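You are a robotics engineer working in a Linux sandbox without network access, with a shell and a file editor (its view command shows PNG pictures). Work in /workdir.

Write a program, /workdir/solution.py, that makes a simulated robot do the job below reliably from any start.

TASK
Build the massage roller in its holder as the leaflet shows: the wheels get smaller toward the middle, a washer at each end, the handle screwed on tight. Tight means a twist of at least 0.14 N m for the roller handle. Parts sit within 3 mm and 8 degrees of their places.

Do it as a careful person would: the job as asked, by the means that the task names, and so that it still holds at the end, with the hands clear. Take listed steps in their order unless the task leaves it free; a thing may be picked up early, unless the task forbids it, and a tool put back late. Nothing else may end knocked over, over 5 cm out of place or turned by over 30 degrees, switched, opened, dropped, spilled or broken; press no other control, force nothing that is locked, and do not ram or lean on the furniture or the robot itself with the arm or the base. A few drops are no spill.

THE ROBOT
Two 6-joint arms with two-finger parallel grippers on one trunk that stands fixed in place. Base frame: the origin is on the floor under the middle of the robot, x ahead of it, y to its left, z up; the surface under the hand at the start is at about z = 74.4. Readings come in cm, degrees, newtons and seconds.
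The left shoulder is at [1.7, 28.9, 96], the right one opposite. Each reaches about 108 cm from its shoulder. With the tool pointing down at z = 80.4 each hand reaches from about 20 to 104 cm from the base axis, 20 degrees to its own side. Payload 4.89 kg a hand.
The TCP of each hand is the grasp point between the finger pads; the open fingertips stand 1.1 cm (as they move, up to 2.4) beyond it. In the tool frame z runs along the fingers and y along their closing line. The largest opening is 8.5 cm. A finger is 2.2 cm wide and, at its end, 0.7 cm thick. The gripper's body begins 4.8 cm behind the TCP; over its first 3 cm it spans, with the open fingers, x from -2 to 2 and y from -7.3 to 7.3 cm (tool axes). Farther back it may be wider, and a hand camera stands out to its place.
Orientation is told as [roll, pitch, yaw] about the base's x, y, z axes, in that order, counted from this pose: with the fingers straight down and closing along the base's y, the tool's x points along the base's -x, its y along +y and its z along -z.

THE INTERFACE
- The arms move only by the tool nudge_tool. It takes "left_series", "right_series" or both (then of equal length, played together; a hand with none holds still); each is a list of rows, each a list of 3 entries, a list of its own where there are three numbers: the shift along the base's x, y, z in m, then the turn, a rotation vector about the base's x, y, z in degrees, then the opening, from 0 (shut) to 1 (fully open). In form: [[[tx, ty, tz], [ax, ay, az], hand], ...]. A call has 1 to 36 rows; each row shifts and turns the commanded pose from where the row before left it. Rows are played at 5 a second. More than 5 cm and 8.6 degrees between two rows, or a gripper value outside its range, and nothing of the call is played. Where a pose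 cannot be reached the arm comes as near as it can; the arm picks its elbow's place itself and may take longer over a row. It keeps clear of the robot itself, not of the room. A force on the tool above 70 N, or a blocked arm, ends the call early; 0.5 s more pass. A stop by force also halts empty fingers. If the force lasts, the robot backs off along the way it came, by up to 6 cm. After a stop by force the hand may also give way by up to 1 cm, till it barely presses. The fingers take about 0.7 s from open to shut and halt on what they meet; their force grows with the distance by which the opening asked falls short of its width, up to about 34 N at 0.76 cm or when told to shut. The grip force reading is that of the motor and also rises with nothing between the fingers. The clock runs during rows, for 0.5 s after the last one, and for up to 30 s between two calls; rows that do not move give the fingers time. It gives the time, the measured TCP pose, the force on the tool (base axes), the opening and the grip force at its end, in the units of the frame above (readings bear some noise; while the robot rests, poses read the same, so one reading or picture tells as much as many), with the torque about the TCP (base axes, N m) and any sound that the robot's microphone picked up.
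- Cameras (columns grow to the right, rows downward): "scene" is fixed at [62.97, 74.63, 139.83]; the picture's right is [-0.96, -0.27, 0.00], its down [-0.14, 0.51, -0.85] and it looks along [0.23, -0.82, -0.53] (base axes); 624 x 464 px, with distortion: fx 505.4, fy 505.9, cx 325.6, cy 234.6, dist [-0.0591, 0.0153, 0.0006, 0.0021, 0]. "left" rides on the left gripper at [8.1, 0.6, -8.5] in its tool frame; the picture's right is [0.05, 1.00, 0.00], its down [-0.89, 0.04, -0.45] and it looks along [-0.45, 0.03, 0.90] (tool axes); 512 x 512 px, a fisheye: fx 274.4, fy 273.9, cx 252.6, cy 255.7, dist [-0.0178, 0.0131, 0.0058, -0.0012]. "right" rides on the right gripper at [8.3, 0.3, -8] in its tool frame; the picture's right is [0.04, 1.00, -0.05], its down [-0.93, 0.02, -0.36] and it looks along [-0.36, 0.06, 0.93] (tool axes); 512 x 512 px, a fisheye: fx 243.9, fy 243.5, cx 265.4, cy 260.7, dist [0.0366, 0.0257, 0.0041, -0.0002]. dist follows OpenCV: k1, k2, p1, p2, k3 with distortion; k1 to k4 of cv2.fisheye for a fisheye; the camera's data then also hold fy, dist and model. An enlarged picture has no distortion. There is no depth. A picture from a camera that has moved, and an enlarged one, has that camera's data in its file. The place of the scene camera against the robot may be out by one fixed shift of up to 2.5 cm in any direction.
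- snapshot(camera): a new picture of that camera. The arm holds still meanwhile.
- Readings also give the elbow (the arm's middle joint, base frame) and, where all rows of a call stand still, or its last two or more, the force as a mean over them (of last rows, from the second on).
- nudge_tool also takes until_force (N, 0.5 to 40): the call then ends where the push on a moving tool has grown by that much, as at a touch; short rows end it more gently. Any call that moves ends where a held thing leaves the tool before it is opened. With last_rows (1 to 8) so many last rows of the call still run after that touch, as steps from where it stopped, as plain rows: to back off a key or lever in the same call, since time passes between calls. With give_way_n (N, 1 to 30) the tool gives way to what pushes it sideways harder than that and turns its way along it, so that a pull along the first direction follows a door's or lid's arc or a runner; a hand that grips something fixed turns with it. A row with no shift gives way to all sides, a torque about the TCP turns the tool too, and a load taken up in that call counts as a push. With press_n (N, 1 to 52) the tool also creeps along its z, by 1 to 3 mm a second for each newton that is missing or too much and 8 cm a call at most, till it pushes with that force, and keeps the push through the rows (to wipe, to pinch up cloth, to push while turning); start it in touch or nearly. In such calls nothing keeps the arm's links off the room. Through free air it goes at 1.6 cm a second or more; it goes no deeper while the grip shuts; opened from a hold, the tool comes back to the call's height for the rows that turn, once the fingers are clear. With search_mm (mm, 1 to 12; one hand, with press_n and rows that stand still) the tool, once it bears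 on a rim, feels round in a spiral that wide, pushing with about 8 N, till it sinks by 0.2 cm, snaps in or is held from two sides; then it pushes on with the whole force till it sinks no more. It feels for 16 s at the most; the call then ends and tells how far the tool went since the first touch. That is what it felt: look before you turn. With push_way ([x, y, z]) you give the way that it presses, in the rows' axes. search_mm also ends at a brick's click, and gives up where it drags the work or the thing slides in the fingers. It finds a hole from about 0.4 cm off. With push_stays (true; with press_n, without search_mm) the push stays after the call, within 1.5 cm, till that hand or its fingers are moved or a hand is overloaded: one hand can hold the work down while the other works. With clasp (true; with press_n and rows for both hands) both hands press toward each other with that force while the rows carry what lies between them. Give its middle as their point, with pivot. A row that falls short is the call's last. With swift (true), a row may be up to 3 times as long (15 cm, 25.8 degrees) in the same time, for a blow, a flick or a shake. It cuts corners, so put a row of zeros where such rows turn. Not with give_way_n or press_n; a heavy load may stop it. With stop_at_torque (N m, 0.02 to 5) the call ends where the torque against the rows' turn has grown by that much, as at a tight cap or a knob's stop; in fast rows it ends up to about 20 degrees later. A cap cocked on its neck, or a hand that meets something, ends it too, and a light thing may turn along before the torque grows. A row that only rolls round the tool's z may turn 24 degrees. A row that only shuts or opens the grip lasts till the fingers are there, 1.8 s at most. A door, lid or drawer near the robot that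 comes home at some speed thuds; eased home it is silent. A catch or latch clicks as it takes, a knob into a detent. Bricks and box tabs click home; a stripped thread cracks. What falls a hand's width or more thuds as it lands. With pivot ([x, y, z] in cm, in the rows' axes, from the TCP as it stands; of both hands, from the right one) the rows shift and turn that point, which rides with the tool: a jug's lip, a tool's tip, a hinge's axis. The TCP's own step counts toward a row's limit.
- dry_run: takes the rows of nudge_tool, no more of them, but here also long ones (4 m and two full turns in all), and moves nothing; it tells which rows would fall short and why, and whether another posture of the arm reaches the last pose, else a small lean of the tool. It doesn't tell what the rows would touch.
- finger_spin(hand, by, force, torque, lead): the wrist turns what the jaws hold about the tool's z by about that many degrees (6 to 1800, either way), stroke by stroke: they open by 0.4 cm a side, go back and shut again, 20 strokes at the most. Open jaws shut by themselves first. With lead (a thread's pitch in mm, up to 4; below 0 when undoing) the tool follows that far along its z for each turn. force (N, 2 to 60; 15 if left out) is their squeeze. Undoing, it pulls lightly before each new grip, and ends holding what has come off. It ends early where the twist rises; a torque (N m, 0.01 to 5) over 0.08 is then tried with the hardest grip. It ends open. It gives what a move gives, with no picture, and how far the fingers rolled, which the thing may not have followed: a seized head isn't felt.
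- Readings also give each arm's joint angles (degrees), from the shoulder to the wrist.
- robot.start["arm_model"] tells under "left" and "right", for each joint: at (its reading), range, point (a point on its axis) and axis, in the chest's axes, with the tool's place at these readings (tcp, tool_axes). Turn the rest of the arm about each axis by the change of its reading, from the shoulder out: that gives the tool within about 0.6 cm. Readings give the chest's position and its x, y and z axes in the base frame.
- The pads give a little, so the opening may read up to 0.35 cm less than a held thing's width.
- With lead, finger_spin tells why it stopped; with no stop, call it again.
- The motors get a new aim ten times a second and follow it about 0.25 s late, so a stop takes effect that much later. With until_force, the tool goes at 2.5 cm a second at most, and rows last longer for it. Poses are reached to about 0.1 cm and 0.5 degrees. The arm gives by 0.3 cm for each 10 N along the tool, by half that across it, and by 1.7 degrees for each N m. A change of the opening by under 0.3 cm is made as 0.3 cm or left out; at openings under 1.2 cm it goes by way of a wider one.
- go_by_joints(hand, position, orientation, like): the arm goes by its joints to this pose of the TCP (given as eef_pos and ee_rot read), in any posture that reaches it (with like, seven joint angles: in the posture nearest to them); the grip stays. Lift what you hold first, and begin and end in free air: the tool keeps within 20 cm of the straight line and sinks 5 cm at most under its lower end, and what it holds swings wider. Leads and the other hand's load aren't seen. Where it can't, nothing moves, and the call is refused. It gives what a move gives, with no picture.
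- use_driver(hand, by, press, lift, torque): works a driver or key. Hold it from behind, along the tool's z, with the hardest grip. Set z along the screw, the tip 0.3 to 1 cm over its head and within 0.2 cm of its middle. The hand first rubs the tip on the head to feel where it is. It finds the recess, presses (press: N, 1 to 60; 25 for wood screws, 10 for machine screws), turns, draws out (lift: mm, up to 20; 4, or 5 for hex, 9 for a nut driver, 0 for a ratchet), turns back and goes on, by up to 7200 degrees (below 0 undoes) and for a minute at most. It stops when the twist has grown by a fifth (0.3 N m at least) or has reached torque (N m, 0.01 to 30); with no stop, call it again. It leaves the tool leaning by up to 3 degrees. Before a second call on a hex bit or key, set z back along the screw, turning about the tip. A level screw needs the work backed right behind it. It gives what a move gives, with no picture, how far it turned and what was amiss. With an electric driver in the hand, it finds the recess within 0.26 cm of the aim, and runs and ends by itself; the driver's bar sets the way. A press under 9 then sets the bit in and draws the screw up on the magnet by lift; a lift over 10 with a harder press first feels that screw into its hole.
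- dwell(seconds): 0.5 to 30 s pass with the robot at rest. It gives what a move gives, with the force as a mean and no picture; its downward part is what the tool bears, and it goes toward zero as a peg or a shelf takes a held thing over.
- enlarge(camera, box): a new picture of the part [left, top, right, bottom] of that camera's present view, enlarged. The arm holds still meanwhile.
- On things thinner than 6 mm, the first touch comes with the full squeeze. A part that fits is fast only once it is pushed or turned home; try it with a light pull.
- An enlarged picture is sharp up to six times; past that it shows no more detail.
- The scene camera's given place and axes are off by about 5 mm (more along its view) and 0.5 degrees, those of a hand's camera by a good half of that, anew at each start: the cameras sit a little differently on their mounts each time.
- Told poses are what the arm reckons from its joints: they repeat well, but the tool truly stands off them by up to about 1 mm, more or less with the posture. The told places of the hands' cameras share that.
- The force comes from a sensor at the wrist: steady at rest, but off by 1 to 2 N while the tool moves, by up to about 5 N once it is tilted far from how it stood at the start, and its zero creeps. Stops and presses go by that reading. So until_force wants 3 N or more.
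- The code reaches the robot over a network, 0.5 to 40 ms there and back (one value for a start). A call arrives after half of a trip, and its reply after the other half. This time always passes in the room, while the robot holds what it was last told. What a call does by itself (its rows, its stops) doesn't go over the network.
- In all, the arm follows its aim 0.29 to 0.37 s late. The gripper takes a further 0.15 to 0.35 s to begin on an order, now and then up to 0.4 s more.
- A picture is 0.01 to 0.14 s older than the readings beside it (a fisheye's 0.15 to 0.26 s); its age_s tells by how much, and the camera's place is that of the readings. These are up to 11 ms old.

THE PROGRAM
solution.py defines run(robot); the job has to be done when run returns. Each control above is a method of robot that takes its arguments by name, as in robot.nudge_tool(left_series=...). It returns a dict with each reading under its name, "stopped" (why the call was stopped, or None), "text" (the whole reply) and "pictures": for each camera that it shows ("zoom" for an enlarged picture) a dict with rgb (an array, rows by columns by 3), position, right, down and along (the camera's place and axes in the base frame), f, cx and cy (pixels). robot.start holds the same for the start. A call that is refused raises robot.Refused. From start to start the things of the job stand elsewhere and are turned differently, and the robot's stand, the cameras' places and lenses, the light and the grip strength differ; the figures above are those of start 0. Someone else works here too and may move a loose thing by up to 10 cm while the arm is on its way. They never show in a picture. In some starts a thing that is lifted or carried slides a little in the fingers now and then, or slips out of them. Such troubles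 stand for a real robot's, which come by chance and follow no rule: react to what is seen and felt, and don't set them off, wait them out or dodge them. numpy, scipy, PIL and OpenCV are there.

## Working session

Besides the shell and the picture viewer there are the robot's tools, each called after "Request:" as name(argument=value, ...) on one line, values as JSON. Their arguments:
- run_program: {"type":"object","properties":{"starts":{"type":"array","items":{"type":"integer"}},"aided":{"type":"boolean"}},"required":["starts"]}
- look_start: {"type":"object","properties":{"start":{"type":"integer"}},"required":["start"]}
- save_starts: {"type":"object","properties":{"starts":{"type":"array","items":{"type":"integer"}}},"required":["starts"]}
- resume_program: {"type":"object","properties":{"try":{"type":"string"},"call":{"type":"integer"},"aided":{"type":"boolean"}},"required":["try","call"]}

Start 0 reads:
time: 0.0
left_eef_pos: [54.85, 11.72, 114.33]
left_ee_rot: [0.0, 0.0, 0.0]
left_ft_force: [0.0, 0.0, 0.0]
left_ft_torque: [0.0, 0.0, 0.0]
left_gripper_width: 8.52
left_grasp_force: 0.0
left_joint angles: [18.3, 9.1, 0.0, 80.1, 89.1, 90.0, 18.3]
left_elbow: [12.11, 39.2, 138.0]
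right_eef_pos: [61.13, -42.98, 113.43]
right_ee_rot: [0.0, 0.0, 0.0]
right_ft_force: [0.0, 0.0, 0.0]
right_ft_torque: [0.0, 0.0, 0.0]
right_gripper_width: 8.52
right_grasp_force: 0.0
right_joint angles: [-15.1, 5.8, 0.0, 85.1, 90.9, 90.0, -15.1]
right_elbow: [10.39, -42.48, 138.31]
chest position: [-0.01, 0.03, 95.98]
chest axes: [[1.0, 0.0, 0.0], [0.0, 1.0, 0.0], [0.0, 0.0, 1.0]]
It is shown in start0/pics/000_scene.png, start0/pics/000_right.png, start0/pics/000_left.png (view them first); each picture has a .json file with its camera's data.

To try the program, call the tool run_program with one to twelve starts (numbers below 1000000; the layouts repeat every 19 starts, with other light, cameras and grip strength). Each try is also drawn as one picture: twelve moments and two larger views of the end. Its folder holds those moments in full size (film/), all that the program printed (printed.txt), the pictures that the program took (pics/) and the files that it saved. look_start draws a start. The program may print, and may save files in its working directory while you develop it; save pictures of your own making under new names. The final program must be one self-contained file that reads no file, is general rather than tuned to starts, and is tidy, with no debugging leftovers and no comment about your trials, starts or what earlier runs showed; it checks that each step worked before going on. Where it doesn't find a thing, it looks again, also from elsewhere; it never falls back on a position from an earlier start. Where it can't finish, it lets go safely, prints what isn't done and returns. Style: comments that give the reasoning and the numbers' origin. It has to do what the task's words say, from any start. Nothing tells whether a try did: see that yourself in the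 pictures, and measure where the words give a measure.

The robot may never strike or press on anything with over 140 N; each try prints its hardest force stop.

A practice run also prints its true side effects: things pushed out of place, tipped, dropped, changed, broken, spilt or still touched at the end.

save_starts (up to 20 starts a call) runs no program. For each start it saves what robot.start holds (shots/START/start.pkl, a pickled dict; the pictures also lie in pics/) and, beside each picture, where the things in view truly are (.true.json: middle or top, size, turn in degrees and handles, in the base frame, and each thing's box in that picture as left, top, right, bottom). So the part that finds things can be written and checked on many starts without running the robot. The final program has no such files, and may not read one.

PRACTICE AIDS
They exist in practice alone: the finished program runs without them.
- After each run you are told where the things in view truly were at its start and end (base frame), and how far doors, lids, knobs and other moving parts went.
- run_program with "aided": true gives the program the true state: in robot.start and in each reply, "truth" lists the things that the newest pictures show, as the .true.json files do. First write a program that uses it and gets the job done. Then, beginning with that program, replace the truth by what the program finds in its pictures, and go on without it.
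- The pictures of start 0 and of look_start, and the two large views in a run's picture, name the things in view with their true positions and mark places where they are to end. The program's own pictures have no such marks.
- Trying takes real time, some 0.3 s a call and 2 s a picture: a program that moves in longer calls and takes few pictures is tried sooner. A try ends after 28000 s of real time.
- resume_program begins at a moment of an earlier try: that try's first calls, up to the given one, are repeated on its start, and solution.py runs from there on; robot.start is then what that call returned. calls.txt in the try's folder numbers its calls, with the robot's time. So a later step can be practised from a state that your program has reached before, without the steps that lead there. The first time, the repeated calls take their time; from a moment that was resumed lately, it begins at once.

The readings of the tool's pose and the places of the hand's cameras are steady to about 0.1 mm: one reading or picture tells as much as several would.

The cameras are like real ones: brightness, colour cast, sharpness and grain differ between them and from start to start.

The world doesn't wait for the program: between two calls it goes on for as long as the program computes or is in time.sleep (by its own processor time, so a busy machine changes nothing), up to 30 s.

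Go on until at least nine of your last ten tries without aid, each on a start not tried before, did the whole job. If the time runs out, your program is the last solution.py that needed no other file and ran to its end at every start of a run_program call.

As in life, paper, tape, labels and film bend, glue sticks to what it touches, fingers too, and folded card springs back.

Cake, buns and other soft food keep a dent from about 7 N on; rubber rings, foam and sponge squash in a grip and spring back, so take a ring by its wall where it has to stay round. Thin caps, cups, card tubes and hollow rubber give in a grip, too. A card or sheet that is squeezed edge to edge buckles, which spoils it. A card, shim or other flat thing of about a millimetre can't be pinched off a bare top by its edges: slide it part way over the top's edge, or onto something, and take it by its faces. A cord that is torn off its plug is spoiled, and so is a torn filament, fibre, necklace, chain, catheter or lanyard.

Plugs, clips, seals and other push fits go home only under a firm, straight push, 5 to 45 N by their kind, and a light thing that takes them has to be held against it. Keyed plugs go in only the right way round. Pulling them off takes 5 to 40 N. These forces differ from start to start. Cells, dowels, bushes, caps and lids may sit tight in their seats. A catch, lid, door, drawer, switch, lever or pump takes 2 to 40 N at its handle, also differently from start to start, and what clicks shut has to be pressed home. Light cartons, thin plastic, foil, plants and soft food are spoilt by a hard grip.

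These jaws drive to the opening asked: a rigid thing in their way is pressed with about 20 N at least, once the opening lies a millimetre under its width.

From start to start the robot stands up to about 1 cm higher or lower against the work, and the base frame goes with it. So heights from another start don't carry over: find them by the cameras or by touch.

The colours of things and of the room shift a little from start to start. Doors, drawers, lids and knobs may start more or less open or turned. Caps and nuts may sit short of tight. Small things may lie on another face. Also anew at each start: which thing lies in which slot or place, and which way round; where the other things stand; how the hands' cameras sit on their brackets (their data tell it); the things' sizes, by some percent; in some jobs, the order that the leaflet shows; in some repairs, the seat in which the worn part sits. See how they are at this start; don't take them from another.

```bash
cd /workdir; ls -laR . | head -50; cat start0/pics/*.json; nproc; free -g; python3 -c "import cv2, scipy, numpy; print(cv2.__version__, scipy.__version__, numpy.__version__)"; python3 --version
```

```text
.:
total 16
drwxr-xr-x  4 agent agent 4096 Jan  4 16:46 .
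drwxr-xr-x 22 root  root  4096 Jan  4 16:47 ..
drwxr-xr-x  2 agent agent 4096 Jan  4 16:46 pics
drwxr-xr-x  3 agent agent 4096 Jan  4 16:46 start0

./pics:
total 8
drwxr-xr-x 2 agent agent 4096 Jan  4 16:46 .
drwxr-xr-x 4 agent agent 4096 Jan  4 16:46 ..

./start0:
total 12
drwxr-xr-x 3 agent agent 4096 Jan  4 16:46 .
drwxr-xr-x 4 agent agent 4096 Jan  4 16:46 ..
drwxr-xr-x 2 agent agent 4096 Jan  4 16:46 pics

./start0/pics:
total 1144
drwxr-xr-x 2 agent agent   4096 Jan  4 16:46 .
drwxr-xr-x 3 agent agent   4096 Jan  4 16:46 ..
-rw-r--r-- 1 agent agent    272 Jan  1  1970 000_left.json
-rw-r--r-- 1 agent agent 359278 Jan  1  1970 000_left.png
-rw-r--r-- 1 agent agent    272 Jan  1  1970 000_right.json
-rw-r--r-- 1 agent agent 379877 Jan  1  1970 000_right.png
-rw-r--r-- 1 agent agent    275 Jan  1  1970 000_scene.json
-rw-r--r-- 1 agent agent 409551 Jan  1  1970 000_scene.png
{"position": [46.57, 12.33, 122.9], "right": [-0.0529, 0.9986, 0.0024], "down": [0.8937, 0.0463, 0.4463], "along": [0.4456, 0.0257, -0.8948], "f": 274.4, "cx": 252.6, "cy": 255.7, "fy": 273.9, "dist": [-0.0178, 0.0131, 0.0058, -0.0012], "model": "fisheye", "age_s": 0.217}{"position": [52.72, -42.75, 121.52], "right": [-0.0361, 0.9983, 0.0461], "down": [0.9309, 0.0168, 0.365], "along": [0.3636, 0.0561, -0.9299], "f": 243.9, "cx": 265.4, "cy": 260.7, "fy": 243.5, "dist": [0.0366, 0.0257, 0.0041, -0.0002], "model": "fisheye", "age_s": 0.234}{"position": [62.97, 74.63, 139.83], "right": [-0.9641, -0.2654, 0.0], "down": [-0.1401, 0.5089, -0.8493], "along": [0.2254, -0.8189, -0.5279], "f": 505.4, "cx": 325.6, "cy": 234.6, "fy": 505.9, "dist": [-0.0591, 0.0153, 0.0006, 0.0021, 0], "model": "radial", "age_s": 0.054}2
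               total        used        free      shared  buff/cache   available
Mem:               3           0           3           0           0           3
Swap:              0           0           0
4.12.0 1.16.1 2.3.5
Python 3.13.15
```

View /workdir/start0/pics/000_scene.png

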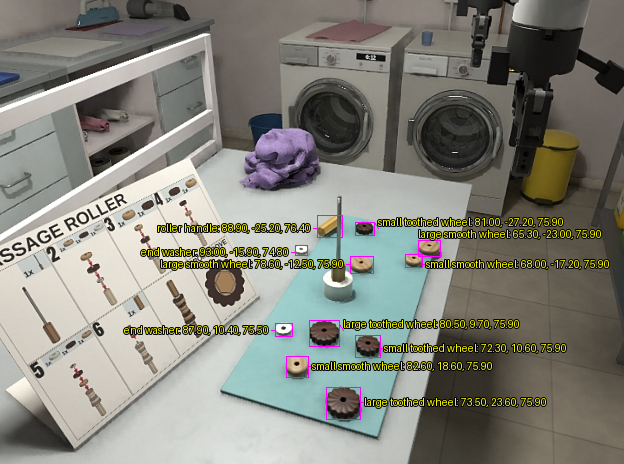

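View /workdir/start0/pics/000_right.png

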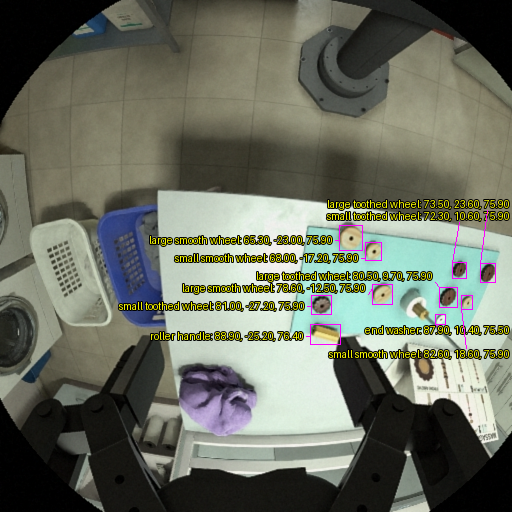

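View /workdir/start0/pics/000_left.png

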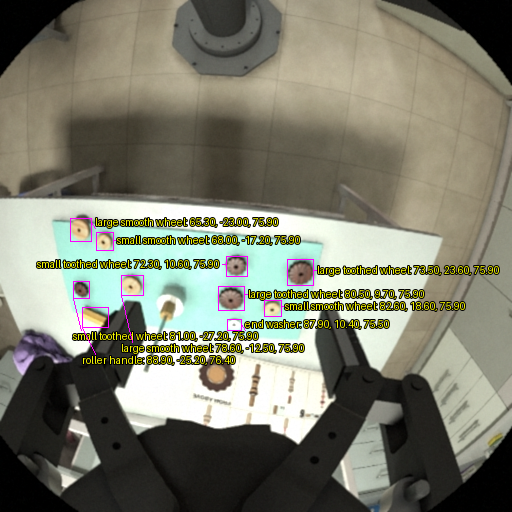

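Request:
save_starts(starts=[0,1,2,3,4,5,6,7,8])

```text
shots/0: start.pkl, pics/000_scene.true.json, pics/000_right.true.json, pics/000_left.true.json
shots/1: start.pkl, pics/000_scene.true.json, pics/000_right.true.json, pics/000_left.true.json
shots/2: start.pkl, pics/000_scene.true.json, pics/000_right.true.json, pics/000_left.true.json
shots/3: start.pkl, pics/000_scene.true.json, pics/000_right.true.json, pics/000_left.true.json
shots/4: start.pkl, pics/000_scene.true.json, pics/000_right.true.json, pics/000_left.true.json
shots/5: start.pkl, pics/000_scene.true.json, pics/000_right.true.json, pics/000_left.true.json
shots/6: start.pkl, pics/000_scene.true.json, pics/000_right.true.json, pics/000_left.true.json
shots/7: start.pkl, pics/000_scene.true.json, pics/000_right.true.json, pics/000_left.true.json
shots/8: start.pkl, pics/000_scene.true.json, pics/000_right.true.json, pics/000_left.true.json
```

Request:
look_start(start=1)

```text
time: 0.0
left_eef_pos: [50.52, 24.23, 114.47]
left_ee_rot: [0.0, 0.0, 0.0]
left_ft_force: [0.0, 0.0, 0.0]
left_ft_torque: [0.0, 0.0, 0.0]
left_gripper_width: 8.51
left_grasp_force: 0.0
left_joint angles: [5.5, -4.2, 0.0, 93.8, 89.5, 90.0, 5.6]
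left_elbow: [2.81, 41.6, 138.41]
right_eef_pos: [57.34, -26.04, 112.07]
right_ee_rot: [0.0, 0.1, 0.1]
right_ft_force: [0.0, 0.0, 0.0]
right_ft_torque: [0.0, 0.0, 0.0]
right_gripper_width: 8.51
right_grasp_force: 0.2
right_joint angles: [2.9, 4.0, 0.0, 89.1, 93.0, 90.0, 2.7]
right_elbow: [8.89, -41.18, 138.4]
chest position: [0.0, -0.01, 96.01]
chest axes: [[1.0, 0.0, 0.0], [0.0, 1.0, 0.0], [0.0, 0.0, 1.0]]
pictures: runs/002_start1/pics/000_scene.png, runs/002_start1/pics/000_right.png, runs/002_start1/pics/000_left.png
```

View /workdir/runs/002_start1/pics/000_scene.png

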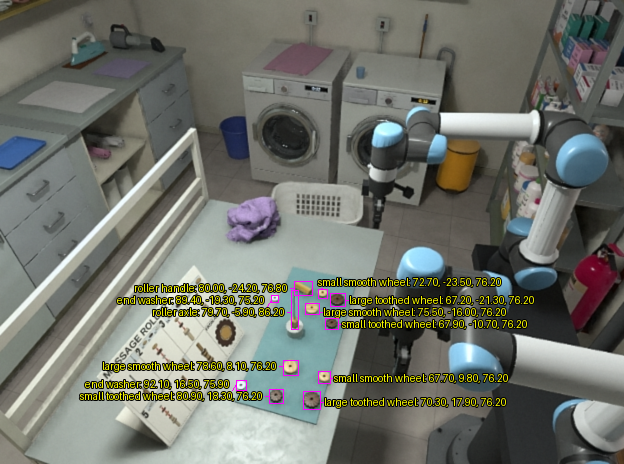

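```bash
cd /workdir; cat shots/0/pics/000_scene.true.json; echo; ls shots/0/pics; python3 -c "
import pickle
s=pickle.load(open('shots/0/start.pkl','rb'))
for k,v in s.items():
    if k=='pictures':
        for c,p in v.items(): print(c,{a:(b if a!='rgb' else b.shape) for a,b in p.items()})
    else: print(k,':',v)
"
```

```text
{"time_s": 0.0, "things": [{"name": "end washer", "centre": [87.9, 10.4, 75.5], "size": [3.0, 3.0, 0.8], "yaw": 67.0, "tilt": 0, "foot_top_z": [75.1, 75.9], "box": [275, 323, 292, 336]}, {"name": "large toothed wheel", "centre": [80.5, 9.7, 75.9], "size": [5.4, 5.4, 1.4], "yaw": -152.0, "tilt": 0, "foot_top_z": [75.1, 76.6], "box": [309, 320, 339, 346]}, {"name": "large smooth wheel", "centre": [65.3, -23.0, 75.9], "size": [5.0, 5.0, 1.4], "yaw": -104.0, "tilt": 0, "foot_top_z": [75.1, 76.6], "box": [418, 240, 440, 256]}, {"name": "small toothed wheel", "centre": [72.3, 10.6, 75.9], "size": [4.3, 4.3, 1.4], "yaw": 4.0, "tilt": 0, "foot_top_z": [75.1, 76.6], "box": [355, 335, 380, 357]}, {"name": "small smooth wheel", "centre": [68.0, -17.2, 75.9], "size": [3.8, 3.8, 1.4], "yaw": -49.0, "tilt": 0, "foot_top_z": [75.1, 76.6], "box": [405, 254, 422, 267]}, {"name": "small smooth wheel", "centre": [82.6, 18.6, 75.9], "size": [3.8, 3.8, 1.4], "yaw": -64.0, "tilt": 0, "foot_top_z": [75.1, 76.6], "box": [286, 356, 308, 377]}, {"name": "small toothed wheel", "centre": [81.0, -27.2, 75.9], "size": [4.3, 4.3, 1.4], "yaw": 132.0, "tilt": 0, "foot_top_z": [75.1, 76.6], "box": [355, 222, 374, 235]}, {"name": "large smooth wheel", "centre": [78.6, -12.5, 75.9], "size": [5.0, 5.0, 1.4], "yaw": 132.0, "tilt": 0, "foot_top_z": [75.1, 76.6], "box": [350, 256, 373, 273]}, {"name": "large toothed wheel", "centre": [73.5, 23.6, 75.9], "size": [5.4, 5.4, 1.4], "yaw":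 -170.0, "tilt": 0, "foot_top_z": [75.1, 76.6], "box": [326, 387, 360, 419]}, {"name": "end washer", "centre": [93.0, -15.9, 74.8], "size": [3.0, 3.0, 0.8], "yaw": 136.0, "tilt": 0, "foot_top_z": [74.4, 75.1], "box": [295, 245, 307, 255]}, {"name": "roller handle", "centre": [88.9, -25.2, 76.4], "size": [2.5, 2.9, 6.7], "yaw": -14.0, "tilt": 90, "foot_top_z": [75.1, 77.6], "box": [317, 215, 342, 237]}]}
000_left.json
000_left.png
000_left.true.json
000_right.json
000_right.png
000_right.true.json
000_scene.json
000_scene.png
000_scene.true.json
stopped : None
text : time: 0.0
left_eef_pos: [54.85, 11.72, 114.33]
left_ee_rot: [0.0, 0.0, 0.0]
left_ft_force: [0.0, 0.0, 0.0]
left_ft_torque: [0.0, 0.0, 0.0]
left_gripper_width: 8.52
left_grasp_force: 0.0
left_joint angles: [18.3, 9.1, 0.0, 80.1, 89.1, 90.0, 18.3]
left_elbow: [12.11, 39.2, 138.0]
right_eef_pos: [61.13, -42.98, 113.43]
right_ee_rot: [0.0, 0.0, 0.0]
right_ft_force: [0.0, 0.0, 0.0]
right_ft_torque: [0.0, 0.0, 0.0]
right_gripper_width: 8.52
right_grasp_force: 0.0
right_joint angles: [-15.1, 5.8, 0.0, 85.1, 90.9, 90.0, -15.1]
right_elbow: [10.39, -42.48, 138.31]
chest position: [-0.01, 0.03, 95.98]
chest axes: [[1.0, 0.0, 0.0], [0.0, 1.0, 0.0], [0.0, 0.0, 1.0]]
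time : 0.0
left_eef_pos : [54.85, 11.72, 114.33]
left_ee_rot : [0.0, 0.0, 0.0]
left_ft_force : [0.0, 0.0, 0.0]
left_ft_torque : [0.0, 0.0, 0.0]
left_gripper_width : 8.52
left_grasp_force : 0.0
left_joint angles : [18.3, 9.1, 0.0, 80.1, 89.1, 90.0, 18.3]
left_elbow : [12.11, 39.2, 138.0]
right_eef_pos : [61.13, -42.98, 113.43]
right_ee_rot : [0.0, 0.0, 0.0]
right_ft_force : [0.0, 0.0, 0.0]
right_ft_torque : [0.0, 0.0, 0.0]
right_gripper_width : 8.52
right_grasp_force : 0.0
right_joint angles : [-15.1, 5.8, 0.0, 85.1, 90.9, 90.0, -15.1]
right_elbow : [10.39, -42.48, 138.31]
chest position : [-0.01, 0.03, 95.98]
chest axes : [[1.0, 0.0, 0.0], [0.0, 1.0, 0.0], [0.0, 0.0, 1.0]]
scene {'position': array([ 62.97,  74.63, 139.83]), 'right': array([-0.9641, -0.2654,  0.    ]), 'down': array([-0.1401,  0.5089, -0.8493]), 'along': array([ 0.2254, -0.8189, -0.5279]), 'f': 505.4, 'cx': 325.6, 'cy': 234.6, 'fy': 505.9, 'dist': array([-0.0591,  0.0153,  0.0006,  0.0021,  0.    ]), 'model': 'radial', 'age_s': 0.054, 'rgb': (464, 624, 3)}
right {'position': array([ 52.72, -42.75, 121.52]), 'right': array([-0.0361,  0.9983,  0.0461]), 'down': array([0.9309, 0.0168, 0.365 ]), 'along': array([ 0.3636,  0.0561, -0.9299]), 'f': 243.9, 'cx': 265.4, 'cy': 260.7, 'fy': 243.5, 'dist': array([ 0.0366,  0.0257,  0.0041, -0.0002]), 'model': 'fisheye', 'age_s': 0.234, 'rgb': (512, 512, 3)}
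left {'position': array([ 46.57,  12.33, 122.9 ]), 'right': array([-0.0529,  0.9986,  0.0024]), 'down': array([0.8937, 0.0463, 0.4463]), 'along': array([ 0.4456,  0.0257, -0.8948]), 'f': 274.4, 'cx': 252.6, 'cy': 255.7, 'fy': 273.9, 'dist': array([-0.0178,  0.0131,  0.0058, -0.0012]), 'model': 'fisheye', 'age_s': 0.217, 'rgb': (512, 512, 3)}
arm_model : {'left': {'at': [18.34, 9.06, 0.0, 80.1, 89.14, 90.0, 18.35], 'range': [[-170.0, 170.0], [-95.0, 112.0], [0.0, 0.0], [2.0, 164.0], [-66.0, 273.0], [-170.0, 170.0], [-175.0, 175.0]], 'point': [[6.0, 42.0, 0.0], [1.66, 28.9, 0.0], [1.66, 28.9, 0.0], [12.13, 39.23, 41.97], [49.33, 26.9, 42.55], [45.34, 14.84, 42.55], [54.83, 11.7, 32.55]], 'axis': [[0.0, 0.0, -1.0], [0.3146, 0.9492, 0.0], [0.0, 0.0, 0.0], [0.3146, 0.9492, 0.0], [-0.3146, -0.9492, 0.0], [0.9492, -0.3146, -0.0002], [0.0002, 0.0, 1.0]], 'slides': [False, False, False, False, False, False, False], 'tcp': [54.83, 11.7, 18.34], 'tool_axes': [[-1.0, -0.0002, 0.0002], [-0.0002, 1.0, 0.0], [-0.0002, 0.0, -1.0]]}, 'right': {'at': [-15.09, 5.84, 0.0, 85.09, 90.88, 89.98, -15.08], 'range': [[-170.0, 170.0], [-95.0, 112.0], [0.0, 0.0], [2.0, 164.0], [-66.0, 273.0], [-170.0, 170.0], [-175.0, 175.0]], 'point': [[6.0, -42.0, 0.0], [9.59, -28.68, 0.0], [9.59, -28.68, 0.0], [10.36, -42.45, 42.28], [48.2, -52.65, 41.64], [51.51, -40.39, 41.64], [61.16, -42.99, 31.63]], 'axis': [[0.0, 0.0, 1.0], [0.2603, 0.9655, 0.0], [0.0, 0.0, 0.0], [0.2603, 0.9655, 0.0], [-0.2603, -0.9655, 0.0], [-0.9655, 0.2603, 0.001], [-0.0009, 0.0007, -1.0]], 'slides': [False, False, False, False, False, False, False], 'tcp': [61.14, -42.98, 17.43], 'tool_axes': [[-1.0, 0.0002, 0.0009], [0.0002, 1.0, 0.0007], [-0.0009, 0.0007, -1.0]]}}
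```

Request:
save_starts(starts=[9,10,11,12,13,14,15,16,17,18,19,20,21,22,23,24,25,26,27,28])

```text
shots/9: start.pkl, pics/000_scene.true.json, pics/000_right.true.json, pics/000_left.true.json
shots/10: start.pkl, pics/000_scene.true.json, pics/000_right.true.json, pics/000_left.true.json
shots/11: start.pkl, pics/000_scene.true.json, pics/000_right.true.json, pics/000_left.true.json
shots/12: start.pkl, pics/000_scene.true.json, pics/000_right.true.json, pics/000_left.true.json
shots/13: start.pkl, pics/000_scene.true.json, pics/000_right.true.json, pics/000_left.true.json
shots/14: start.pkl, pics/000_scene.true.json, pics/000_right.true.json, pics/000_left.true.json
shots/15: start.pkl, pics/000_scene.true.json, pics/000_right.true.json, pics/000_left.true.json
shots/16: start.pkl, pics/000_scene.true.json, pics/000_right.true.json, pics/000_left.true.json
shots/17: start.pkl, pics/000_scene.true.json, pics/000_right.true.json, pics/000_left.true.json
shots/18: start.pkl, pics/000_scene.true.json, pics/000_right.true.json, pics/000_left.true.json
shots/19: start.pkl, pics/000_scene.true.json, pics/000_right.true.json, pics/000_left.true.json
shots/20: start.pkl, pics/000_scene.true.json, pics/000_right.true.json, pics/000_left.true.json
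shots/21: start.pkl, pics/000_scene.true.json, pics/000_right.true.json, pics/000_left.true.json
shots/22: start.pkl, pics/000_scene.true.json, pics/000_right.true.json, pics/000_left.true.json
shots/23: start.pkl, pics/000_scene.true.json, pics/000_right.true.json, pics/000_left.true.json
shots/24: start.pkl, pics/000_scene.true.json, pics/000_right.true.json, pics/000_left.true.json
shots/25: start.pkl, pics/000_scene.true.json, pics/000_right.true.json, pics/000_left.true.json
shots/26: start.pkl, pics/000_scene.true.json, pics/000_right.true.json, pics/000_left.true.json
shots/27: start.pkl, pics/000_scene.true.json, pics/000_right.true.json, pics/000_left.true.json
shots/28: start.pkl, pics/000_scene.true.json, pics/000_right.true.json, pics/000_left.true.json
```

```bash
cd /workdir; mkdir -p dev; cat > dev/tab.py <<'E'
import pickle,json,numpy as np,cv2
for s in range(29):
    st=pickle.load(open(f'shots/{s}/start.pkl','rb'))
    th={}
    for c in ['scene','left','right']:
        for t in json.load(open(f'shots/{s}/pics/000_{c}.true.json'))['things']:
            th[(t['name'],tuple(t['centre']))]=t
    print('==',s,st['left_eef_pos'],st['right_eef_pos'],st['pictures']['scene']['position'],st['pictures']['scene']['f'],[ (st['pictures'][c]['f'],st['pictures'][c]['model'],st['pictures'][c]['rgb'].shape[:2],np.round(st['pictures'][c]['position']-st[c+'_eef_pos'],1).tolist(),np.round(st['pictures'][c]['along'],2).tolist()) for c in ['left','right']])
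    if s<4:
      for k in sorted(th): print('   ',{a:b for a,b in th[k].items() if a!='box'})
    else:
      for k in sorted(th):
        if 'wheel' not in k[0] and 'washer' not in k[0]: print('   ',[b for a,b in th[k].items() if a!='box'])
ims=[cv2.imread(f'shots/{s}/pics/000_scene.png') for s in range(12)]
cv2.imwrite('dev/m.png',np.vstack([np.hstack(ims[i*3:i*3+3]) for i in range(4)]))
E
python3 dev/tab.py
```

```text
== 0 [54.85, 11.72, 114.33] [61.13, -42.98, 113.43] [ 62.97  74.63 139.83] 505.4 [(274.4, 'fisheye', (512, 512), [-8.3, 0.6, 8.6], [0.45, 0.03, -0.89]), (243.9, 'fisheye', (512, 512), [-8.4, 0.2, 8.1], [0.36, 0.06, -0.93])]
    {'name': 'end washer', 'centre': [87.9, 10.4, 75.5], 'size': [3.0, 3.0, 0.8], 'yaw': 67.0, 'tilt': 0, 'foot_top_z': [75.1, 75.9]}
    {'name': 'end washer', 'centre': [93.0, -15.9, 74.8], 'size': [3.0, 3.0, 0.8], 'yaw': 136.0, 'tilt': 0, 'foot_top_z': [74.4, 75.1]}
    {'name': 'large smooth wheel', 'centre': [65.3, -23.0, 75.9], 'size': [5.0, 5.0, 1.4], 'yaw': -104.0, 'tilt': 0, 'foot_top_z': [75.1, 76.6]}
    {'name': 'large smooth wheel', 'centre': [78.6, -12.5, 75.9], 'size': [5.0, 5.0, 1.4], 'yaw': 132.0, 'tilt': 0, 'foot_top_z': [75.1, 76.6]}
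    {'name': 'large toothed wheel', 'centre': [73.5, 23.6, 75.9], 'size': [5.4, 5.4, 1.4], 'yaw': -170.0, 'tilt': 0, 'foot_top_z': [75.1, 76.6]}
    {'name': 'large toothed wheel', 'centre': [80.5, 9.7, 75.9], 'size': [5.4, 5.4, 1.4], 'yaw': -152.0, 'tilt': 0, 'foot_top_z': [75.1, 76.6]}
    {'name': 'roller handle', 'centre': [88.9, -25.2, 76.4], 'size': [2.5, 2.9, 6.7], 'yaw': -14.0, 'tilt': 90, 'foot_top_z': [75.1, 77.6]}
    {'name': 'small smooth wheel', 'centre': [68.0, -17.2, 75.9], 'size': [3.8, 3.8, 1.4], 'yaw': -49.0, 'tilt': 0, 'foot_top_z': [75.1, 76.6]}
    {'name': 'small smooth wheel', 'centre': [82.6, 18.6, 75.9], 'size': [3.8, 3.8, 1.4], 'yaw': -64.0, 'tilt': 0, 'foot_top_z': [75.1, 76.6]}
    {'name': 'small toothed wheel', 'centre': [72.3, 10.6, 75.9], 'size': [4.3, 4.3, 1.4], 'yaw': 4.0, 'tilt': 0, 'foot_top_z': [75.1, 76.6]}
    {'name': 'small toothed wheel', 'centre': [81.0, -27.2, 75.9], 'size': [4.3, 4.3, 1.4], 'yaw': 132.0, 'tilt': 0, 'foot_top_z': [75.1, 76.6]}
== 1 [50.52, 24.23, 114.47] [57.34, -26.04, 112.07] [ 61.06  81.23 199.32] 445.9 [(263.9, 'fisheye', (512, 512), [-7.9, -0.5, 8.3], [0.49, -0.01, -0.87]), (264.9, 'fisheye', (512, 512), [-7.9, -0.2, 8.4], [0.42, 0.06, -0.9])]
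    {'name': 'end washer', 'centre': [89.4, -19.3, 75.2], 'size': [2.9, 2.9, 0.7], 'yaw': 76.0, 'tilt': 0, 'foot_top_z': [74.8, 75.5]}
    {'name': 'end washer', 'centre': [92.1, 16.5, 75.9], 'size': [2.9, 2.9, 0.7], 'yaw': -162.0, 'tilt': 0, 'foot_top_z': [75.5, 76.3]}
    {'name': 'large smooth wheel', 'centre': [75.5, -16.0, 76.2], 'size': [4.8, 4.8, 1.4], 'yaw': 8.0, 'tilt': 0, 'foot_top_z': [75.5, 76.9]}
    {'name': 'large smooth wheel', 'centre': [78.6, 8.1, 76.2], 'size': [4.8, 4.8, 1.4], 'yaw': -67.0, 'tilt': 0, 'foot_top_z': [75.5, 76.9]}
    {'name': 'large toothed wheel', 'centre': [67.2, -21.3, 76.2], 'size': [5.3, 5.3, 1.4], 'yaw': -122.0, 'tilt': 0, 'foot_top_z': [75.5, 76.9]}
    {'name': 'large toothed wheel', 'centre': [70.3, 17.9, 76.2], 'size': [5.3, 5.3, 1.4], 'yaw': -144.0, 'tilt': 0, 'foot_top_z': [75.5, 76.9]}
    {'name': 'roller axle', 'centre': [79.7, -5.9, 86.2], 'size': [2.4, 2.8, 20.5], 'yaw': -97.0, 'tilt': 0, 'foot_top_z': [75.9, 96.4]}
    {'name': 'roller handle', 'centre': [80.0, -24.2, 76.8], 'size': [2.4, 2.8, 6.5], 'yaw': 152.0, 'tilt': 90, 'foot_top_z': [75.5, 78.0]}
    {'name': 'small smooth wheel', 'centre': [67.7, 9.8, 76.2], 'size': [3.7, 3.7, 1.4], 'yaw': 142.0, 'tilt': 0, 'foot_top_z': [75.5, 76.9]}
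    {'name': 'small smooth wheel', 'centre': [72.7, -23.5, 76.2], 'size': [3.7, 3.7, 1.4], 'yaw': -167.0, 'tilt': 0, 'foot_top_z': [75.5, 76.9]}
    {'name': 'small toothed wheel', 'centre': [67.9, -10.7, 76.2], 'size': [4.1, 4.1, 1.4], 'yaw': -129.0, 'tilt': 0, 'foot_top_z': [75.5, 76.9]}
    {'name': 'small toothed wheel', 'centre': [80.9, 18.3, 76.2], 'size': [4.1, 4.1, 1.4], 'yaw': -48.0, 'tilt': 0, 'foot_top_z': [75.5, 76.9]}
== 2 [63.93, 20.48, 103.97] [63.86, -34.34, 111.3] [ -4.76  62.28 120.88] 407.1 [(266.0, 'fisheye', (512, 512), [-8.7, 0.2, 8.7], [0.48, 0.06, -0.88]), (278.9, 'fisheye', (512, 512), [-8.1, -0.6, 8.2], [0.4, -0.02, -0.92])]
    {'name': 'end washer', 'centre': [85.8, -12.2, 74.3], 'size': [2.9, 2.9, 0.7], 'yaw': -161.0, 'tilt': 0, 'foot_top_z': [73.9, 74.6]}
    {'name': 'end washer', 'centre': [90.0, 21.4, 73.5], 'size': [2.9, 2.9, 0.7], 'yaw': -91.0, 'tilt': 0, 'foot_top_z': [73.2, 73.9]}
    {'name': 'large smooth wheel', 'centre': [70.3, 22.7, 74.6], 'size': [4.8, 4.8, 1.4], 'yaw': 61.0, 'tilt': 0, 'foot_top_z': [73.9, 75.3]}
    {'name': 'large smooth wheel', 'centre': [75.8, -8.3, 74.6], 'size': [4.8, 4.8, 1.4], 'yaw': 20.0, 'tilt': 0, 'foot_top_z': [73.9, 75.3]}
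    {'name': 'large toothed wheel', 'centre': [69.1, -25.0, 74.6], 'size': [5.3, 5.3, 1.4], 'yaw': 99.0, 'tilt': 0, 'foot_top_z': [73.9, 75.3]}
    {'name': 'large toothed wheel', 'centre': [82.4, 16.4, 74.6], 'size': [5.3, 5.3, 1.4], 'yaw': 94.0, 'tilt': 0, 'foot_top_z': [73.9, 75.3]}
    {'name': 'roller axle', 'centre': [79.1, -0.2, 84.5], 'size': [2.4, 2.8, 20.5], 'yaw': -89.0, 'tilt': 0, 'foot_top_z': [74.3, 94.8]}
    {'name': 'roller handle', 'centre': [89.0, -20.7, 75.1], 'size': [2.4, 2.8, 6.5], 'yaw': 3.0, 'tilt': 90, 'foot_top_z': [73.9, 76.3]}
    {'name': 'roller work board', 'centre': [76.3, -0.2, 75.2], 'size': [57.9, 25.2, 4.1], 'yaw': -89.0, 'tilt': 0, 'foot_top_z': [73.1, 77.3]}
    {'name': 'small smooth wheel', 'centre': [67.6, 11.8, 74.6], 'size': [3.7, 3.7, 1.4], 'yaw': -38.0, 'tilt': 0, 'foot_top_z': [73.9, 75.3]}
    {'name': 'small smooth wheel', 'centre': [76.3, 25.7, 74.6], 'size': [3.7, 3.7, 1.4], 'yaw': 82.0, 'tilt': 0, 'foot_top_z': [73.9, 75.3]}
    {'name': 'small toothed wheel', 'centre': [66.4, -16.3, 74.6], 'size': [4.2, 4.2, 1.4], 'yaw': -10.0, 'tilt': 0, 'foot_top_z': [73.9, 75.3]}
    {'name': 'small toothed wheel', 'centre': [79.6, -24.2, 74.6], 'size': [4.2, 4.2, 1.4], 'yaw': 83.0, 'tilt': 0, 'foot_top_z': [73.9, 75.3]}
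== 3 [53.15, 17.84, 112.04] [50.77, -23.68, 107.34] [ 37.2   17.04 210.17] 337.3 [(273.5, 'fisheye', (512, 512), [-8.1, -0.2, 8.2], [0.37, 0.04, -0.93]), (271.8, 'fisheye', (512, 512), [-8.7, -0.3, 8.7], [0.49, 0.0, -0.87])]
    {'name': 'end washer', 'centre': [89.9, -29.7, 75.3], 'size': [3.0, 3.0, 0.8], 'yaw': -153.0, 'tilt': 0, 'foot_top_z': [74.9, 75.7]}
    {'name': 'end washer', 'centre': [92.6, 4.7, 75.3], 'size': [3.0, 3.0, 0.8], 'yaw': 54.0, 'tilt': 0, 'foot_top_z': [74.9, 75.7]}
    {'name': 'large smooth wheel', 'centre': [69.5, 8.8, 75.6], 'size': [5.1, 5.1, 1.5], 'yaw': -95.0, 'tilt': 0, 'foot_top_z': [74.9, 76.4]}
    {'name': 'large smooth wheel', 'centre': [82.6, 5.5, 75.6], 'size': [5.1, 5.1, 1.5], 'yaw': -22.0, 'tilt': 0, 'foot_top_z': [74.9, 76.4]}
    {'name': 'large toothed wheel', 'centre': [67.7, -34.7, 75.6], 'size': [5.6, 5.6, 1.5], 'yaw': -40.0, 'tilt': 0, 'foot_top_z': [74.9, 76.4]}
    {'name': 'large toothed wheel', 'centre': [80.9, -24.1, 75.6], 'size': [5.6, 5.6, 1.5], 'yaw': 20.0, 'tilt': 0, 'foot_top_z': [74.9, 76.4]}
    {'name': 'roller axle', 'centre': [81.9, -10.6, 86.1], 'size': [2.6, 2.9, 21.6], 'yaw': -93.0, 'tilt': 0, 'foot_top_z': [75.3, 96.9]}
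    {'name': 'roller handle', 'centre': [89.0, -34.6, 76.2], 'size': [2.6, 2.9, 6.9], 'yaw': -7.0, 'tilt': 90, 'foot_top_z': [74.9, 77.4]}
    {'name': 'small smooth wheel', 'centre': [69.4, -25.6, 75.6], 'size': [3.9, 3.9, 1.5], 'yaw': -53.0, 'tilt': 0, 'foot_top_z': [74.9, 76.4]}
    {'name': 'small smooth wheel', 'centre': [75.3, 0.3, 75.6], 'size': [3.9, 3.9, 1.5], 'yaw': 74.0, 'tilt': 0, 'foot_top_z': [74.9, 76.4]}
    {'name': 'small toothed wheel', 'centre': [78.1, -32.7, 75.6], 'size': [4.4, 4.4, 1.5], 'yaw': -41.0, 'tilt': 0, 'foot_top_z': [74.9, 76.4]}
    {'name': 'small toothed wheel', 'centre': [78.8, 12.0, 75.6], 'size': [4.4, 4.4, 1.5], 'yaw': 113.0, 'tilt': 0, 'foot_top_z': [74.9, 76.4]}
== 4 [52.8, 18.65, 108.1] [66.87, -30.02, 104.79] [ 32.22  20.63 205.98] 372.5 [(253.8, 'fisheye', (512, 512), [-8.3, 0.0, 8.8], [0.37, 0.03, -0.93]), (259.2, 'fisheye', (512, 512), [-8.6, -0.7, 8.6], [0.4, 0.01, -0.92])]
    ['roller axle', [81.0, -1.8, 85.4], [2.4, 2.8, 20.6], -94.0, 0, [75.0, 95.7]]
    ['roller handle', [86.6, -22.9, 75.9], [2.4, 2.8, 6.6], -79.0, 90, [74.7, 77.1]]
    ['roller work board', [78.2, -1.6, 76.0], [58.2, 25.4, 4.1], -94.0, 0, [73.9, 78.0]]
== 5 [60.52, 31.01, 107.25] [52.1, -20.71, 105.76] [ 21.91  25.02 199.07] 353.3 [(260.6, 'fisheye', (512, 512), [-7.8, 0.3, 8.4], [0.4, 0.03, -0.92]), (249.6, 'fisheye', (512, 512), [-7.6, 0.0, 8.2], [0.38, -0.02, -0.93])]
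    ['roller axle', [81.0, 4.2, 85.1], [2.5, 2.9, 21.4], -84.0, 0, [74.4, 95.8]]
    ['roller handle', [92.1, -17.6, 75.3], [2.5, 2.9, 6.8], -4.0, 90, [74.0, 76.5]]
== 6 [53.99, 27.2, 110.09] [52.75, -18.68, 113.94] [ -0.43   0.73 204.05] 300.2 [(245.1, 'fisheye', (512, 512), [-7.5, -0.1, 8.1], [0.41, 0.03, -0.91]), (251.1, 'fisheye', (512, 512), [-7.6, -0.0, 8.1], [0.46, 0.02, -0.89])]
    ['roller handle', [86.3, -26.2, 77.0], [2.5, 2.9, 6.8], 98.0, 90, [75.7, 78.2]]
== 7 [65.24, 22.84, 108.51] [58.06, -30.23, 106.31] [-21.41   9.93 185.78] 307.6 [(250.4, 'fisheye', (512, 512), [-8.5, 0.4, 8.4], [0.48, -0.04, -0.88]), (270.4, 'fisheye', (512, 512), [-8.3, -0.6, 8.1], [0.36, 0.04, -0.93])]
    ['roller axle', [79.5, 1.8, 84.7], [2.5, 2.9, 21.1], -85.0, 0, [74.1, 95.2]]
    ['roller handle', [91.8, -20.0, 75.0], [2.5, 2.9, 6.7], 4.0, 90, [73.8, 76.3]]
    ['roller work board', [76.6, 1.6, 75.1], [59.4, 25.9, 4.2], -85.0, 0, [73.0, 77.2]]
== 8 [57.75, 24.93, 108.45] [63.82, -29.85, 109.9] [ 17.66  63.94 133.17] 421.0 [(250.4, 'fisheye', (512, 512), [-7.6, 0.6, 8.5], [0.44, 0.02, -0.9]), (266.8, 'fisheye', (512, 512), [-7.8, -0.1, 8.5], [0.38, -0.01, -0.92])]
    ['roller axle', [79.9, -11.2, 85.0], [2.5, 2.9, 20.9], -89.0, 0, [74.6, 95.4]]
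    ['roller handle', [88.6, -31.7, 75.4], [2.5, 2.9, 6.6], 3.0, 90, [74.2, 76.6]]
    ['roller work board', [77.1, -11.3, 75.5], [58.9, 25.6, 4.2], -89.0, 0, [73.4, 77.6]]
== 9 [55.02, 10.75, 105.8] [63.47, -42.05, 111.2] [ 51.65  25.96 203.04] 369.4 [(275.2, 'fisheye', (512, 512), [-7.9, 0.2, 8.7], [0.37, 0.06, -0.93]), (251.5, 'fisheye', (512, 512), [-8.3, 0.0, 8.4], [0.45, -0.01, -0.89])]
    ['roller axle', [82.1, -8.4, 86.8], [2.6, 3.0, 21.7], -89.0, 0, [76.0, 97.7]]
    ['roller handle', [88.6, -37.3, 76.8], [2.6, 3.0, 6.9], -68.0, 90, [75.6, 78.1]]
    ['roller work board', [79.1, -8.4, 76.9], [61.3, 26.7, 4.4], -89.0, 0, [74.8, 79.1]]
== 10 [60.08, 23.51, 110.45] [51.67, -21.67, 110.57] [ 36.68  83.23 120.81] 443.8 [(257.1, 'fisheye', (512, 512), [-8.3, -0.1, 8.3], [0.37, 0.06, -0.93]), (261.6, 'fisheye', (512, 512), [-7.9, -0.3, 8.5], [0.44, 0.05, -0.9])]
    ['roller axle', [79.5, 2.9, 86.2], [2.5, 2.8, 20.8], -91.0, 0, [75.8, 96.5]]
    ['roller handle', [83.3, -18.7, 76.6], [2.5, 2.8, 6.6], -147.0, 90, [75.4, 77.8]]
    ['roller work board', [76.7, 3.0, 76.7], [58.7, 25.5, 4.2], -91.0, 0, [74.6, 78.8]]
== 11 [50.39, 24.6, 108.14] [53.35, -17.24, 111.82] [ 32.25 149.01 163.84] 615.4 [(265.0, 'fisheye', (512, 512), [-7.8, 0.0, 8.7], [0.4, 0.05, -0.92]), (268.1, 'fisheye', (512, 512), [-8.3, -0.4, 8.1], [0.44, 0.04, -0.9])]
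    ['roller axle', [78.6, 5.8, 86.1], [2.5, 2.8, 20.8], -84.0, 0, [75.7, 96.5]]
    ['roller handle', [90.5, -18.6, 76.5], [2.5, 2.8, 6.6], 55.0, 90, [75.3, 77.8]]
== 12 [63.84, 37.66, 105.41] [56.72, -26.41, 105.63] [-17.29  63.81 124.68] 395.1 [(256.2, 'fisheye', (512, 512), [-8.3, -0.1, 8.2], [0.36, 0.05, -0.93]), (264.9, 'fisheye', (512, 512), [-8.5, -0.4, 8.7], [0.38, 0.01, -0.93])]
    ['roller axle', [79.9, 8.9, 86.8], [2.5, 2.9, 21.4], -84.0, 0, [76.2, 97.5]]
    ['roller handle', [86.9, -14.6, 77.0], [2.5, 2.9, 6.8], -43.0, 90, [75.8, 78.3]]
    ['roller work board', [77.0, 8.6, 77.1], [60.3, 26.2, 4.3], -84.0, 0, [75.0, 79.3]]
== 13 [55.17, 9.98, 103.68] [52.24, -43.72, 112.05] [ 20.73  92.11 132.09] 573.6 [(278.1, 'fisheye', (512, 512), [-7.5, 0.4, 8.1], [0.43, -0.03, -0.9]), (266.2, 'fisheye', (512, 512), [-8.2, -0.3, 8.5], [0.42, -0.05, -0.91])]
    ['roller handle', [90.5, -45.1, 74.7], [2.4, 2.8, 6.5], 123.0, 90, [73.4, 75.9]]
== 14 [55.35, 9.0, 109.76] [63.77, -40.57, 112.67] [-60.79  11.09 141.08] 367.2 [(258.9, 'fisheye', (512, 512), [-8.2, -0.5, 8.6], [0.4, -0.02, -0.92]), (269.4, 'fisheye', (512, 512), [-8.2, 0.3, 8.1], [0.45, 0.03, -0.89])]
    ['roller axle', [76.5, -17.0, 86.0], [2.6, 3.0, 21.8], -96.0, 0, [75.1, 96.9]]
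    ['roller handle', [83.4, -42.7, 76.0], [2.6, 3.0, 6.9], -41.0, 90, [74.7, 77.3]]
== 15 [65.65, 34.69, 110.77] [63.51, -24.98, 111.98] [ 43.5   74.93 111.88] 529.9 [(268.1, 'fisheye', (512, 512), [-8.4, -0.2, 8.3], [0.48, -0.02, -0.88]), (249.6, 'fisheye', (512, 512), [-8.0, -0.5, 8.5], [0.5, 0.01, -0.87])]
    ['roller axle', [79.6, -2.4, 85.9], [2.4, 2.8, 20.4], -87.0, 0, [75.7, 96.1]]
    ['roller handle', [92.1, -27.5, 76.3], [2.4, 2.8, 6.5], 3.0, 81, [74.6, 78.1]]
== 16 [58.22, 25.84, 103.61] [61.45, -27.68, 103.31] [ 55.64  83.15 135.32] 458.4 [(257.9, 'fisheye', (512, 512), [-8.2, -0.4, 8.2], [0.48, 0.02, -0.88]), (247.3, 'fisheye', (512, 512), [-8.4, -0.5, 8.2], [0.35, 0.05, -0.94])]
    ['roller axle', [79.4, 4.4, 85.3], [2.6, 3.0, 21.9], -83.0, 0, [74.4, 96.3]]
    ['roller handle', [93.1, -13.8, 75.1], [2.6, 3.0, 7.0], 7.0, 82, [73.0, 77.1]]
    ['roller work board', [76.4, 4.1, 75.4], [61.9, 26.9, 4.4], -83.0, 0, [73.2, 77.6]]
== 17 [57.56, 18.75, 108.11] [51.98, -35.15, 110.71] [ 77.36  65.9  141.37] 399.4 [(274.0, 'fisheye', (512, 512), [-8.5, 0.7, 8.5], [0.37, -0.03, -0.93]), (243.5, 'fisheye', (512, 512), [-8.6, -0.2, 8.5], [0.42, -0.04, -0.91])]
    ['roller handle', [84.4, -32.0, 76.2], [2.5, 2.9, 6.7], -131.0, 90, [74.9, 77.4]]
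== 18 [62.85, 48.83, 114.3] [55.09, -10.65, 110.98] [ 17.49 152.19 156.31] 615.4 [(272.4, 'fisheye', (512, 512), [-8.5, 0.3, 8.2], [0.37, 0.07, -0.93]), (257.4, 'fisheye', (512, 512), [-8.6, -0.3, 8.5], [0.39, -0.06, -0.92])]
    ['roller axle', [79.7, 11.0, 86.5], [2.6, 3.0, 22.0], -86.0, 0, [75.6, 97.5]]
    ['roller handle', [86.0, -10.6, 76.5], [2.6, 3.0, 7.0], 20.0, 90, [75.2, 77.8]]
== 19 [62.61, 14.17, 104.08] [63.2, -36.29, 112.38] [ 66.85  57.64 175.61] 357.0 [(282.3, 'fisheye', (512, 512), [-8.3, -0.1, 8.3], [0.4, 0.02, -0.92]), (277.2, 'fisheye', (512, 512), [-8.7, 0.2, 8.5], [0.43, -0.04, -0.9])]
    ['roller axle', [81.3, -3.1, 86.1], [2.5, 2.9, 21.2], -94.0, 0, [75.5, 96.7]]
    ['roller handle', [88.9, -25.2, 76.4], [2.5, 2.9, 6.7], -14.0, 90, [75.1, 77.6]]
    ['roller work board', [78.4, -2.9, 76.5], [59.7, 26.0, 4.2], -94.0, 0, [74.4, 78.6]]
== 20 [58.02, 18.38, 104.7] [59.36, -32.27, 109.01] [ 29.3  139.67 167.4 ] 603.2 [(268.4, 'fisheye', (512, 512), [-7.8, -0.2, 8.1], [0.47, -0.0, -0.88]), (245.1, 'fisheye', (512, 512), [-7.6, -0.4, 8.1], [0.45, 0.06, -0.89])]
    ['roller axle', [79.7, -5.8, 86.2], [2.4, 2.8, 20.5], -97.0, 0, [75.9, 96.4]]
    ['roller handle', [80.0, -24.2, 76.8], [2.4, 2.8, 6.5], 152.0, 90, [75.5, 78.0]]
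    ['roller work board', [76.9, -5.5, 76.8], [57.7, 25.1, 4.1], -97.0, 0, [74.8, 78.9]]
== 21 [53.19, 17.68, 111.57] [53.63, -25.77, 105.28] [ 52.23  62.13 165.09] 370.9 [(252.3, 'fisheye', (512, 512), [-7.8, -0.0, 8.6], [0.5, 0.03, -0.87]), (263.3, 'fisheye', (512, 512), [-7.8, 0.2, 8.1], [0.46, -0.05, -0.89])]
    ['roller axle', [79.1, -0.2, 84.5], [2.4, 2.8, 20.5], -89.0, 0, [74.3, 94.8]]
    ['roller handle', [89.0, -20.7, 75.1], [2.4, 2.8, 6.5], 3.0, 90, [73.9, 76.3]]
== 22 [52.63, 19.35, 111.18] [52.09, -20.77, 106.38] [  3.39  86.79 155.38] 625.5 [(280.5, 'fisheye', (512, 512), [-8.1, 0.4, 8.1], [0.38, -0.0, -0.92]), (262.3, 'fisheye', (512, 512), [-8.3, -0.2, 8.1], [0.38, -0.03, -0.93])]
    ['roller axle', [81.9, -10.6, 86.1], [2.6, 2.9, 21.6], -93.0, 0, [75.3, 96.9]]
    ['roller handle', [89.0, -34.6, 76.2], [2.6, 2.9, 6.9], -7.0, 90, [74.9, 77.4]]
    ['roller work board', [79.0, -10.5, 76.3], [60.8, 26.5, 4.3], -93.0, 0, [74.1, 78.4]]
== 23 [53.66, 16.19, 113.29] [54.31, -26.82, 110.39] [  7.16  61.46 126.21] 399.6 [(273.8, 'fisheye', (512, 512), [-8.1, -0.0, 8.7], [0.47, -0.01, -0.88]), (264.1, 'fisheye', (512, 512), [-7.9, -0.6, 8.0], [0.44, -0.06, -0.89])]
    ['roller handle', [86.6, -23.0, 75.9], [2.4, 2.8, 6.6], -79.0, 90, [74.7, 77.1]]
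== 24 [52.11, 31.63, 113.07] [53.6, -16.46, 104.62] [ 43.19  32.86 199.95] 334.6 [(254.4, 'fisheye', (512, 512), [-8.2, -0.0, 8.4], [0.49, -0.05, -0.87]), (257.8, 'fisheye', (512, 512), [-8.2, -0.7, 8.3], [0.45, -0.04, -0.89])]
    ['roller axle', [81.0, 4.2, 85.1], [2.5, 2.9, 21.4], -84.0, 0, [74.4, 95.8]]
    ['roller handle', [92.1, -17.6, 75.3], [2.5, 2.9, 6.8], -4.0, 90, [74.0, 76.5]]
    ['roller work board', [78.1, 3.9, 75.4], [60.4, 26.3, 4.3], -84.0, 0, [73.2, 77.5]]
== 25 [68.27, 30.05, 107.23] [51.7, -21.8, 108.0] [  6.05  34.93 170.73] 337.2 [(251.4, 'fisheye', (512, 512), [-8.3, -0.1, 8.3], [0.51, -0.02, -0.86]), (279.9, 'fisheye', (512, 512), [-7.9, -0.6, 8.6], [0.45, 0.03, -0.89])]
    ['massage roller leaflet', [104.8, 23.9, 88.2], [42.0, 19.3, 26.5], -75.0, 0, [74.9, 101.5]]
    ['roller axle', [80.8, -4.9, 86.7], [2.5, 2.9, 21.2], -84.0, 0, [76.1, 97.3]]
    ['roller handle', [86.3, -26.2, 77.0], [2.5, 2.9, 6.8], 98.0, 90, [75.7, 78.2]]
== 26 [58.17, 16.41, 111.35] [64.75, -39.34, 102.34] [ -5.6  114.83 198.81] 591.4 [(254.8, 'fisheye', (512, 512), [-8.0, 0.5, 8.6], [0.37, 0.05, -0.93]), (266.7, 'fisheye', (512, 512), [-7.5, 0.5, 8.1], [0.39, -0.05, -0.92])]
    ['roller axle', [79.5, 1.8, 84.7], [2.5, 2.9, 21.1], -85.0, 0, [74.1, 95.2]]
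    ['roller handle', [91.8, -20.0, 75.0], [2.5, 2.9, 6.7], 4.0, 90, [73.8, 76.3]]
    ['roller work board', [76.6, 1.6, 75.1], [59.4, 25.9, 4.2], -85.0, 0, [73.0, 77.2]]
== 27 [60.95, 18.02, 110.59] [57.85, -35.95, 104.95] [ 13.01  65.07 123.85] 393.5 [(270.9, 'fisheye', (512, 512), [-7.8, -0.4, 8.5], [0.38, 0.04, -0.92]), (253.1, 'fisheye', (512, 512), [-8.3, -0.4, 8.3], [0.41, 0.04, -0.91])]
    ['roller axle', [79.9, -11.2, 85.0], [2.5, 2.9, 20.9], -89.0, 0, [74.6, 95.4]]
    ['roller handle', [88.6, -31.7, 75.4], [2.5, 2.9, 6.6], 3.0, 90, [74.2, 76.6]]
    ['roller work board', [77.1, -11.3, 75.5], [58.9, 25.6, 4.2], -89.0, 0, [73.4, 77.6]]
== 28 [54.39, 13.72, 114.14] [53.58, -35.88, 114.53] [ 42.53  62.5  212.62] 440.7 [(244.8, 'fisheye', (512, 512), [-7.7, -0.3, 8.3], [0.45, 0.04, -0.89]), (249.9, 'fisheye', (512, 512), [-7.8, -0.5, 8.7], [0.36, -0.05, -0.93])]
    ['roller handle', [88.6, -37.3, 76.8], [2.6, 3.0, 6.9], -68.0, 90, [75.6, 78.1]]
```

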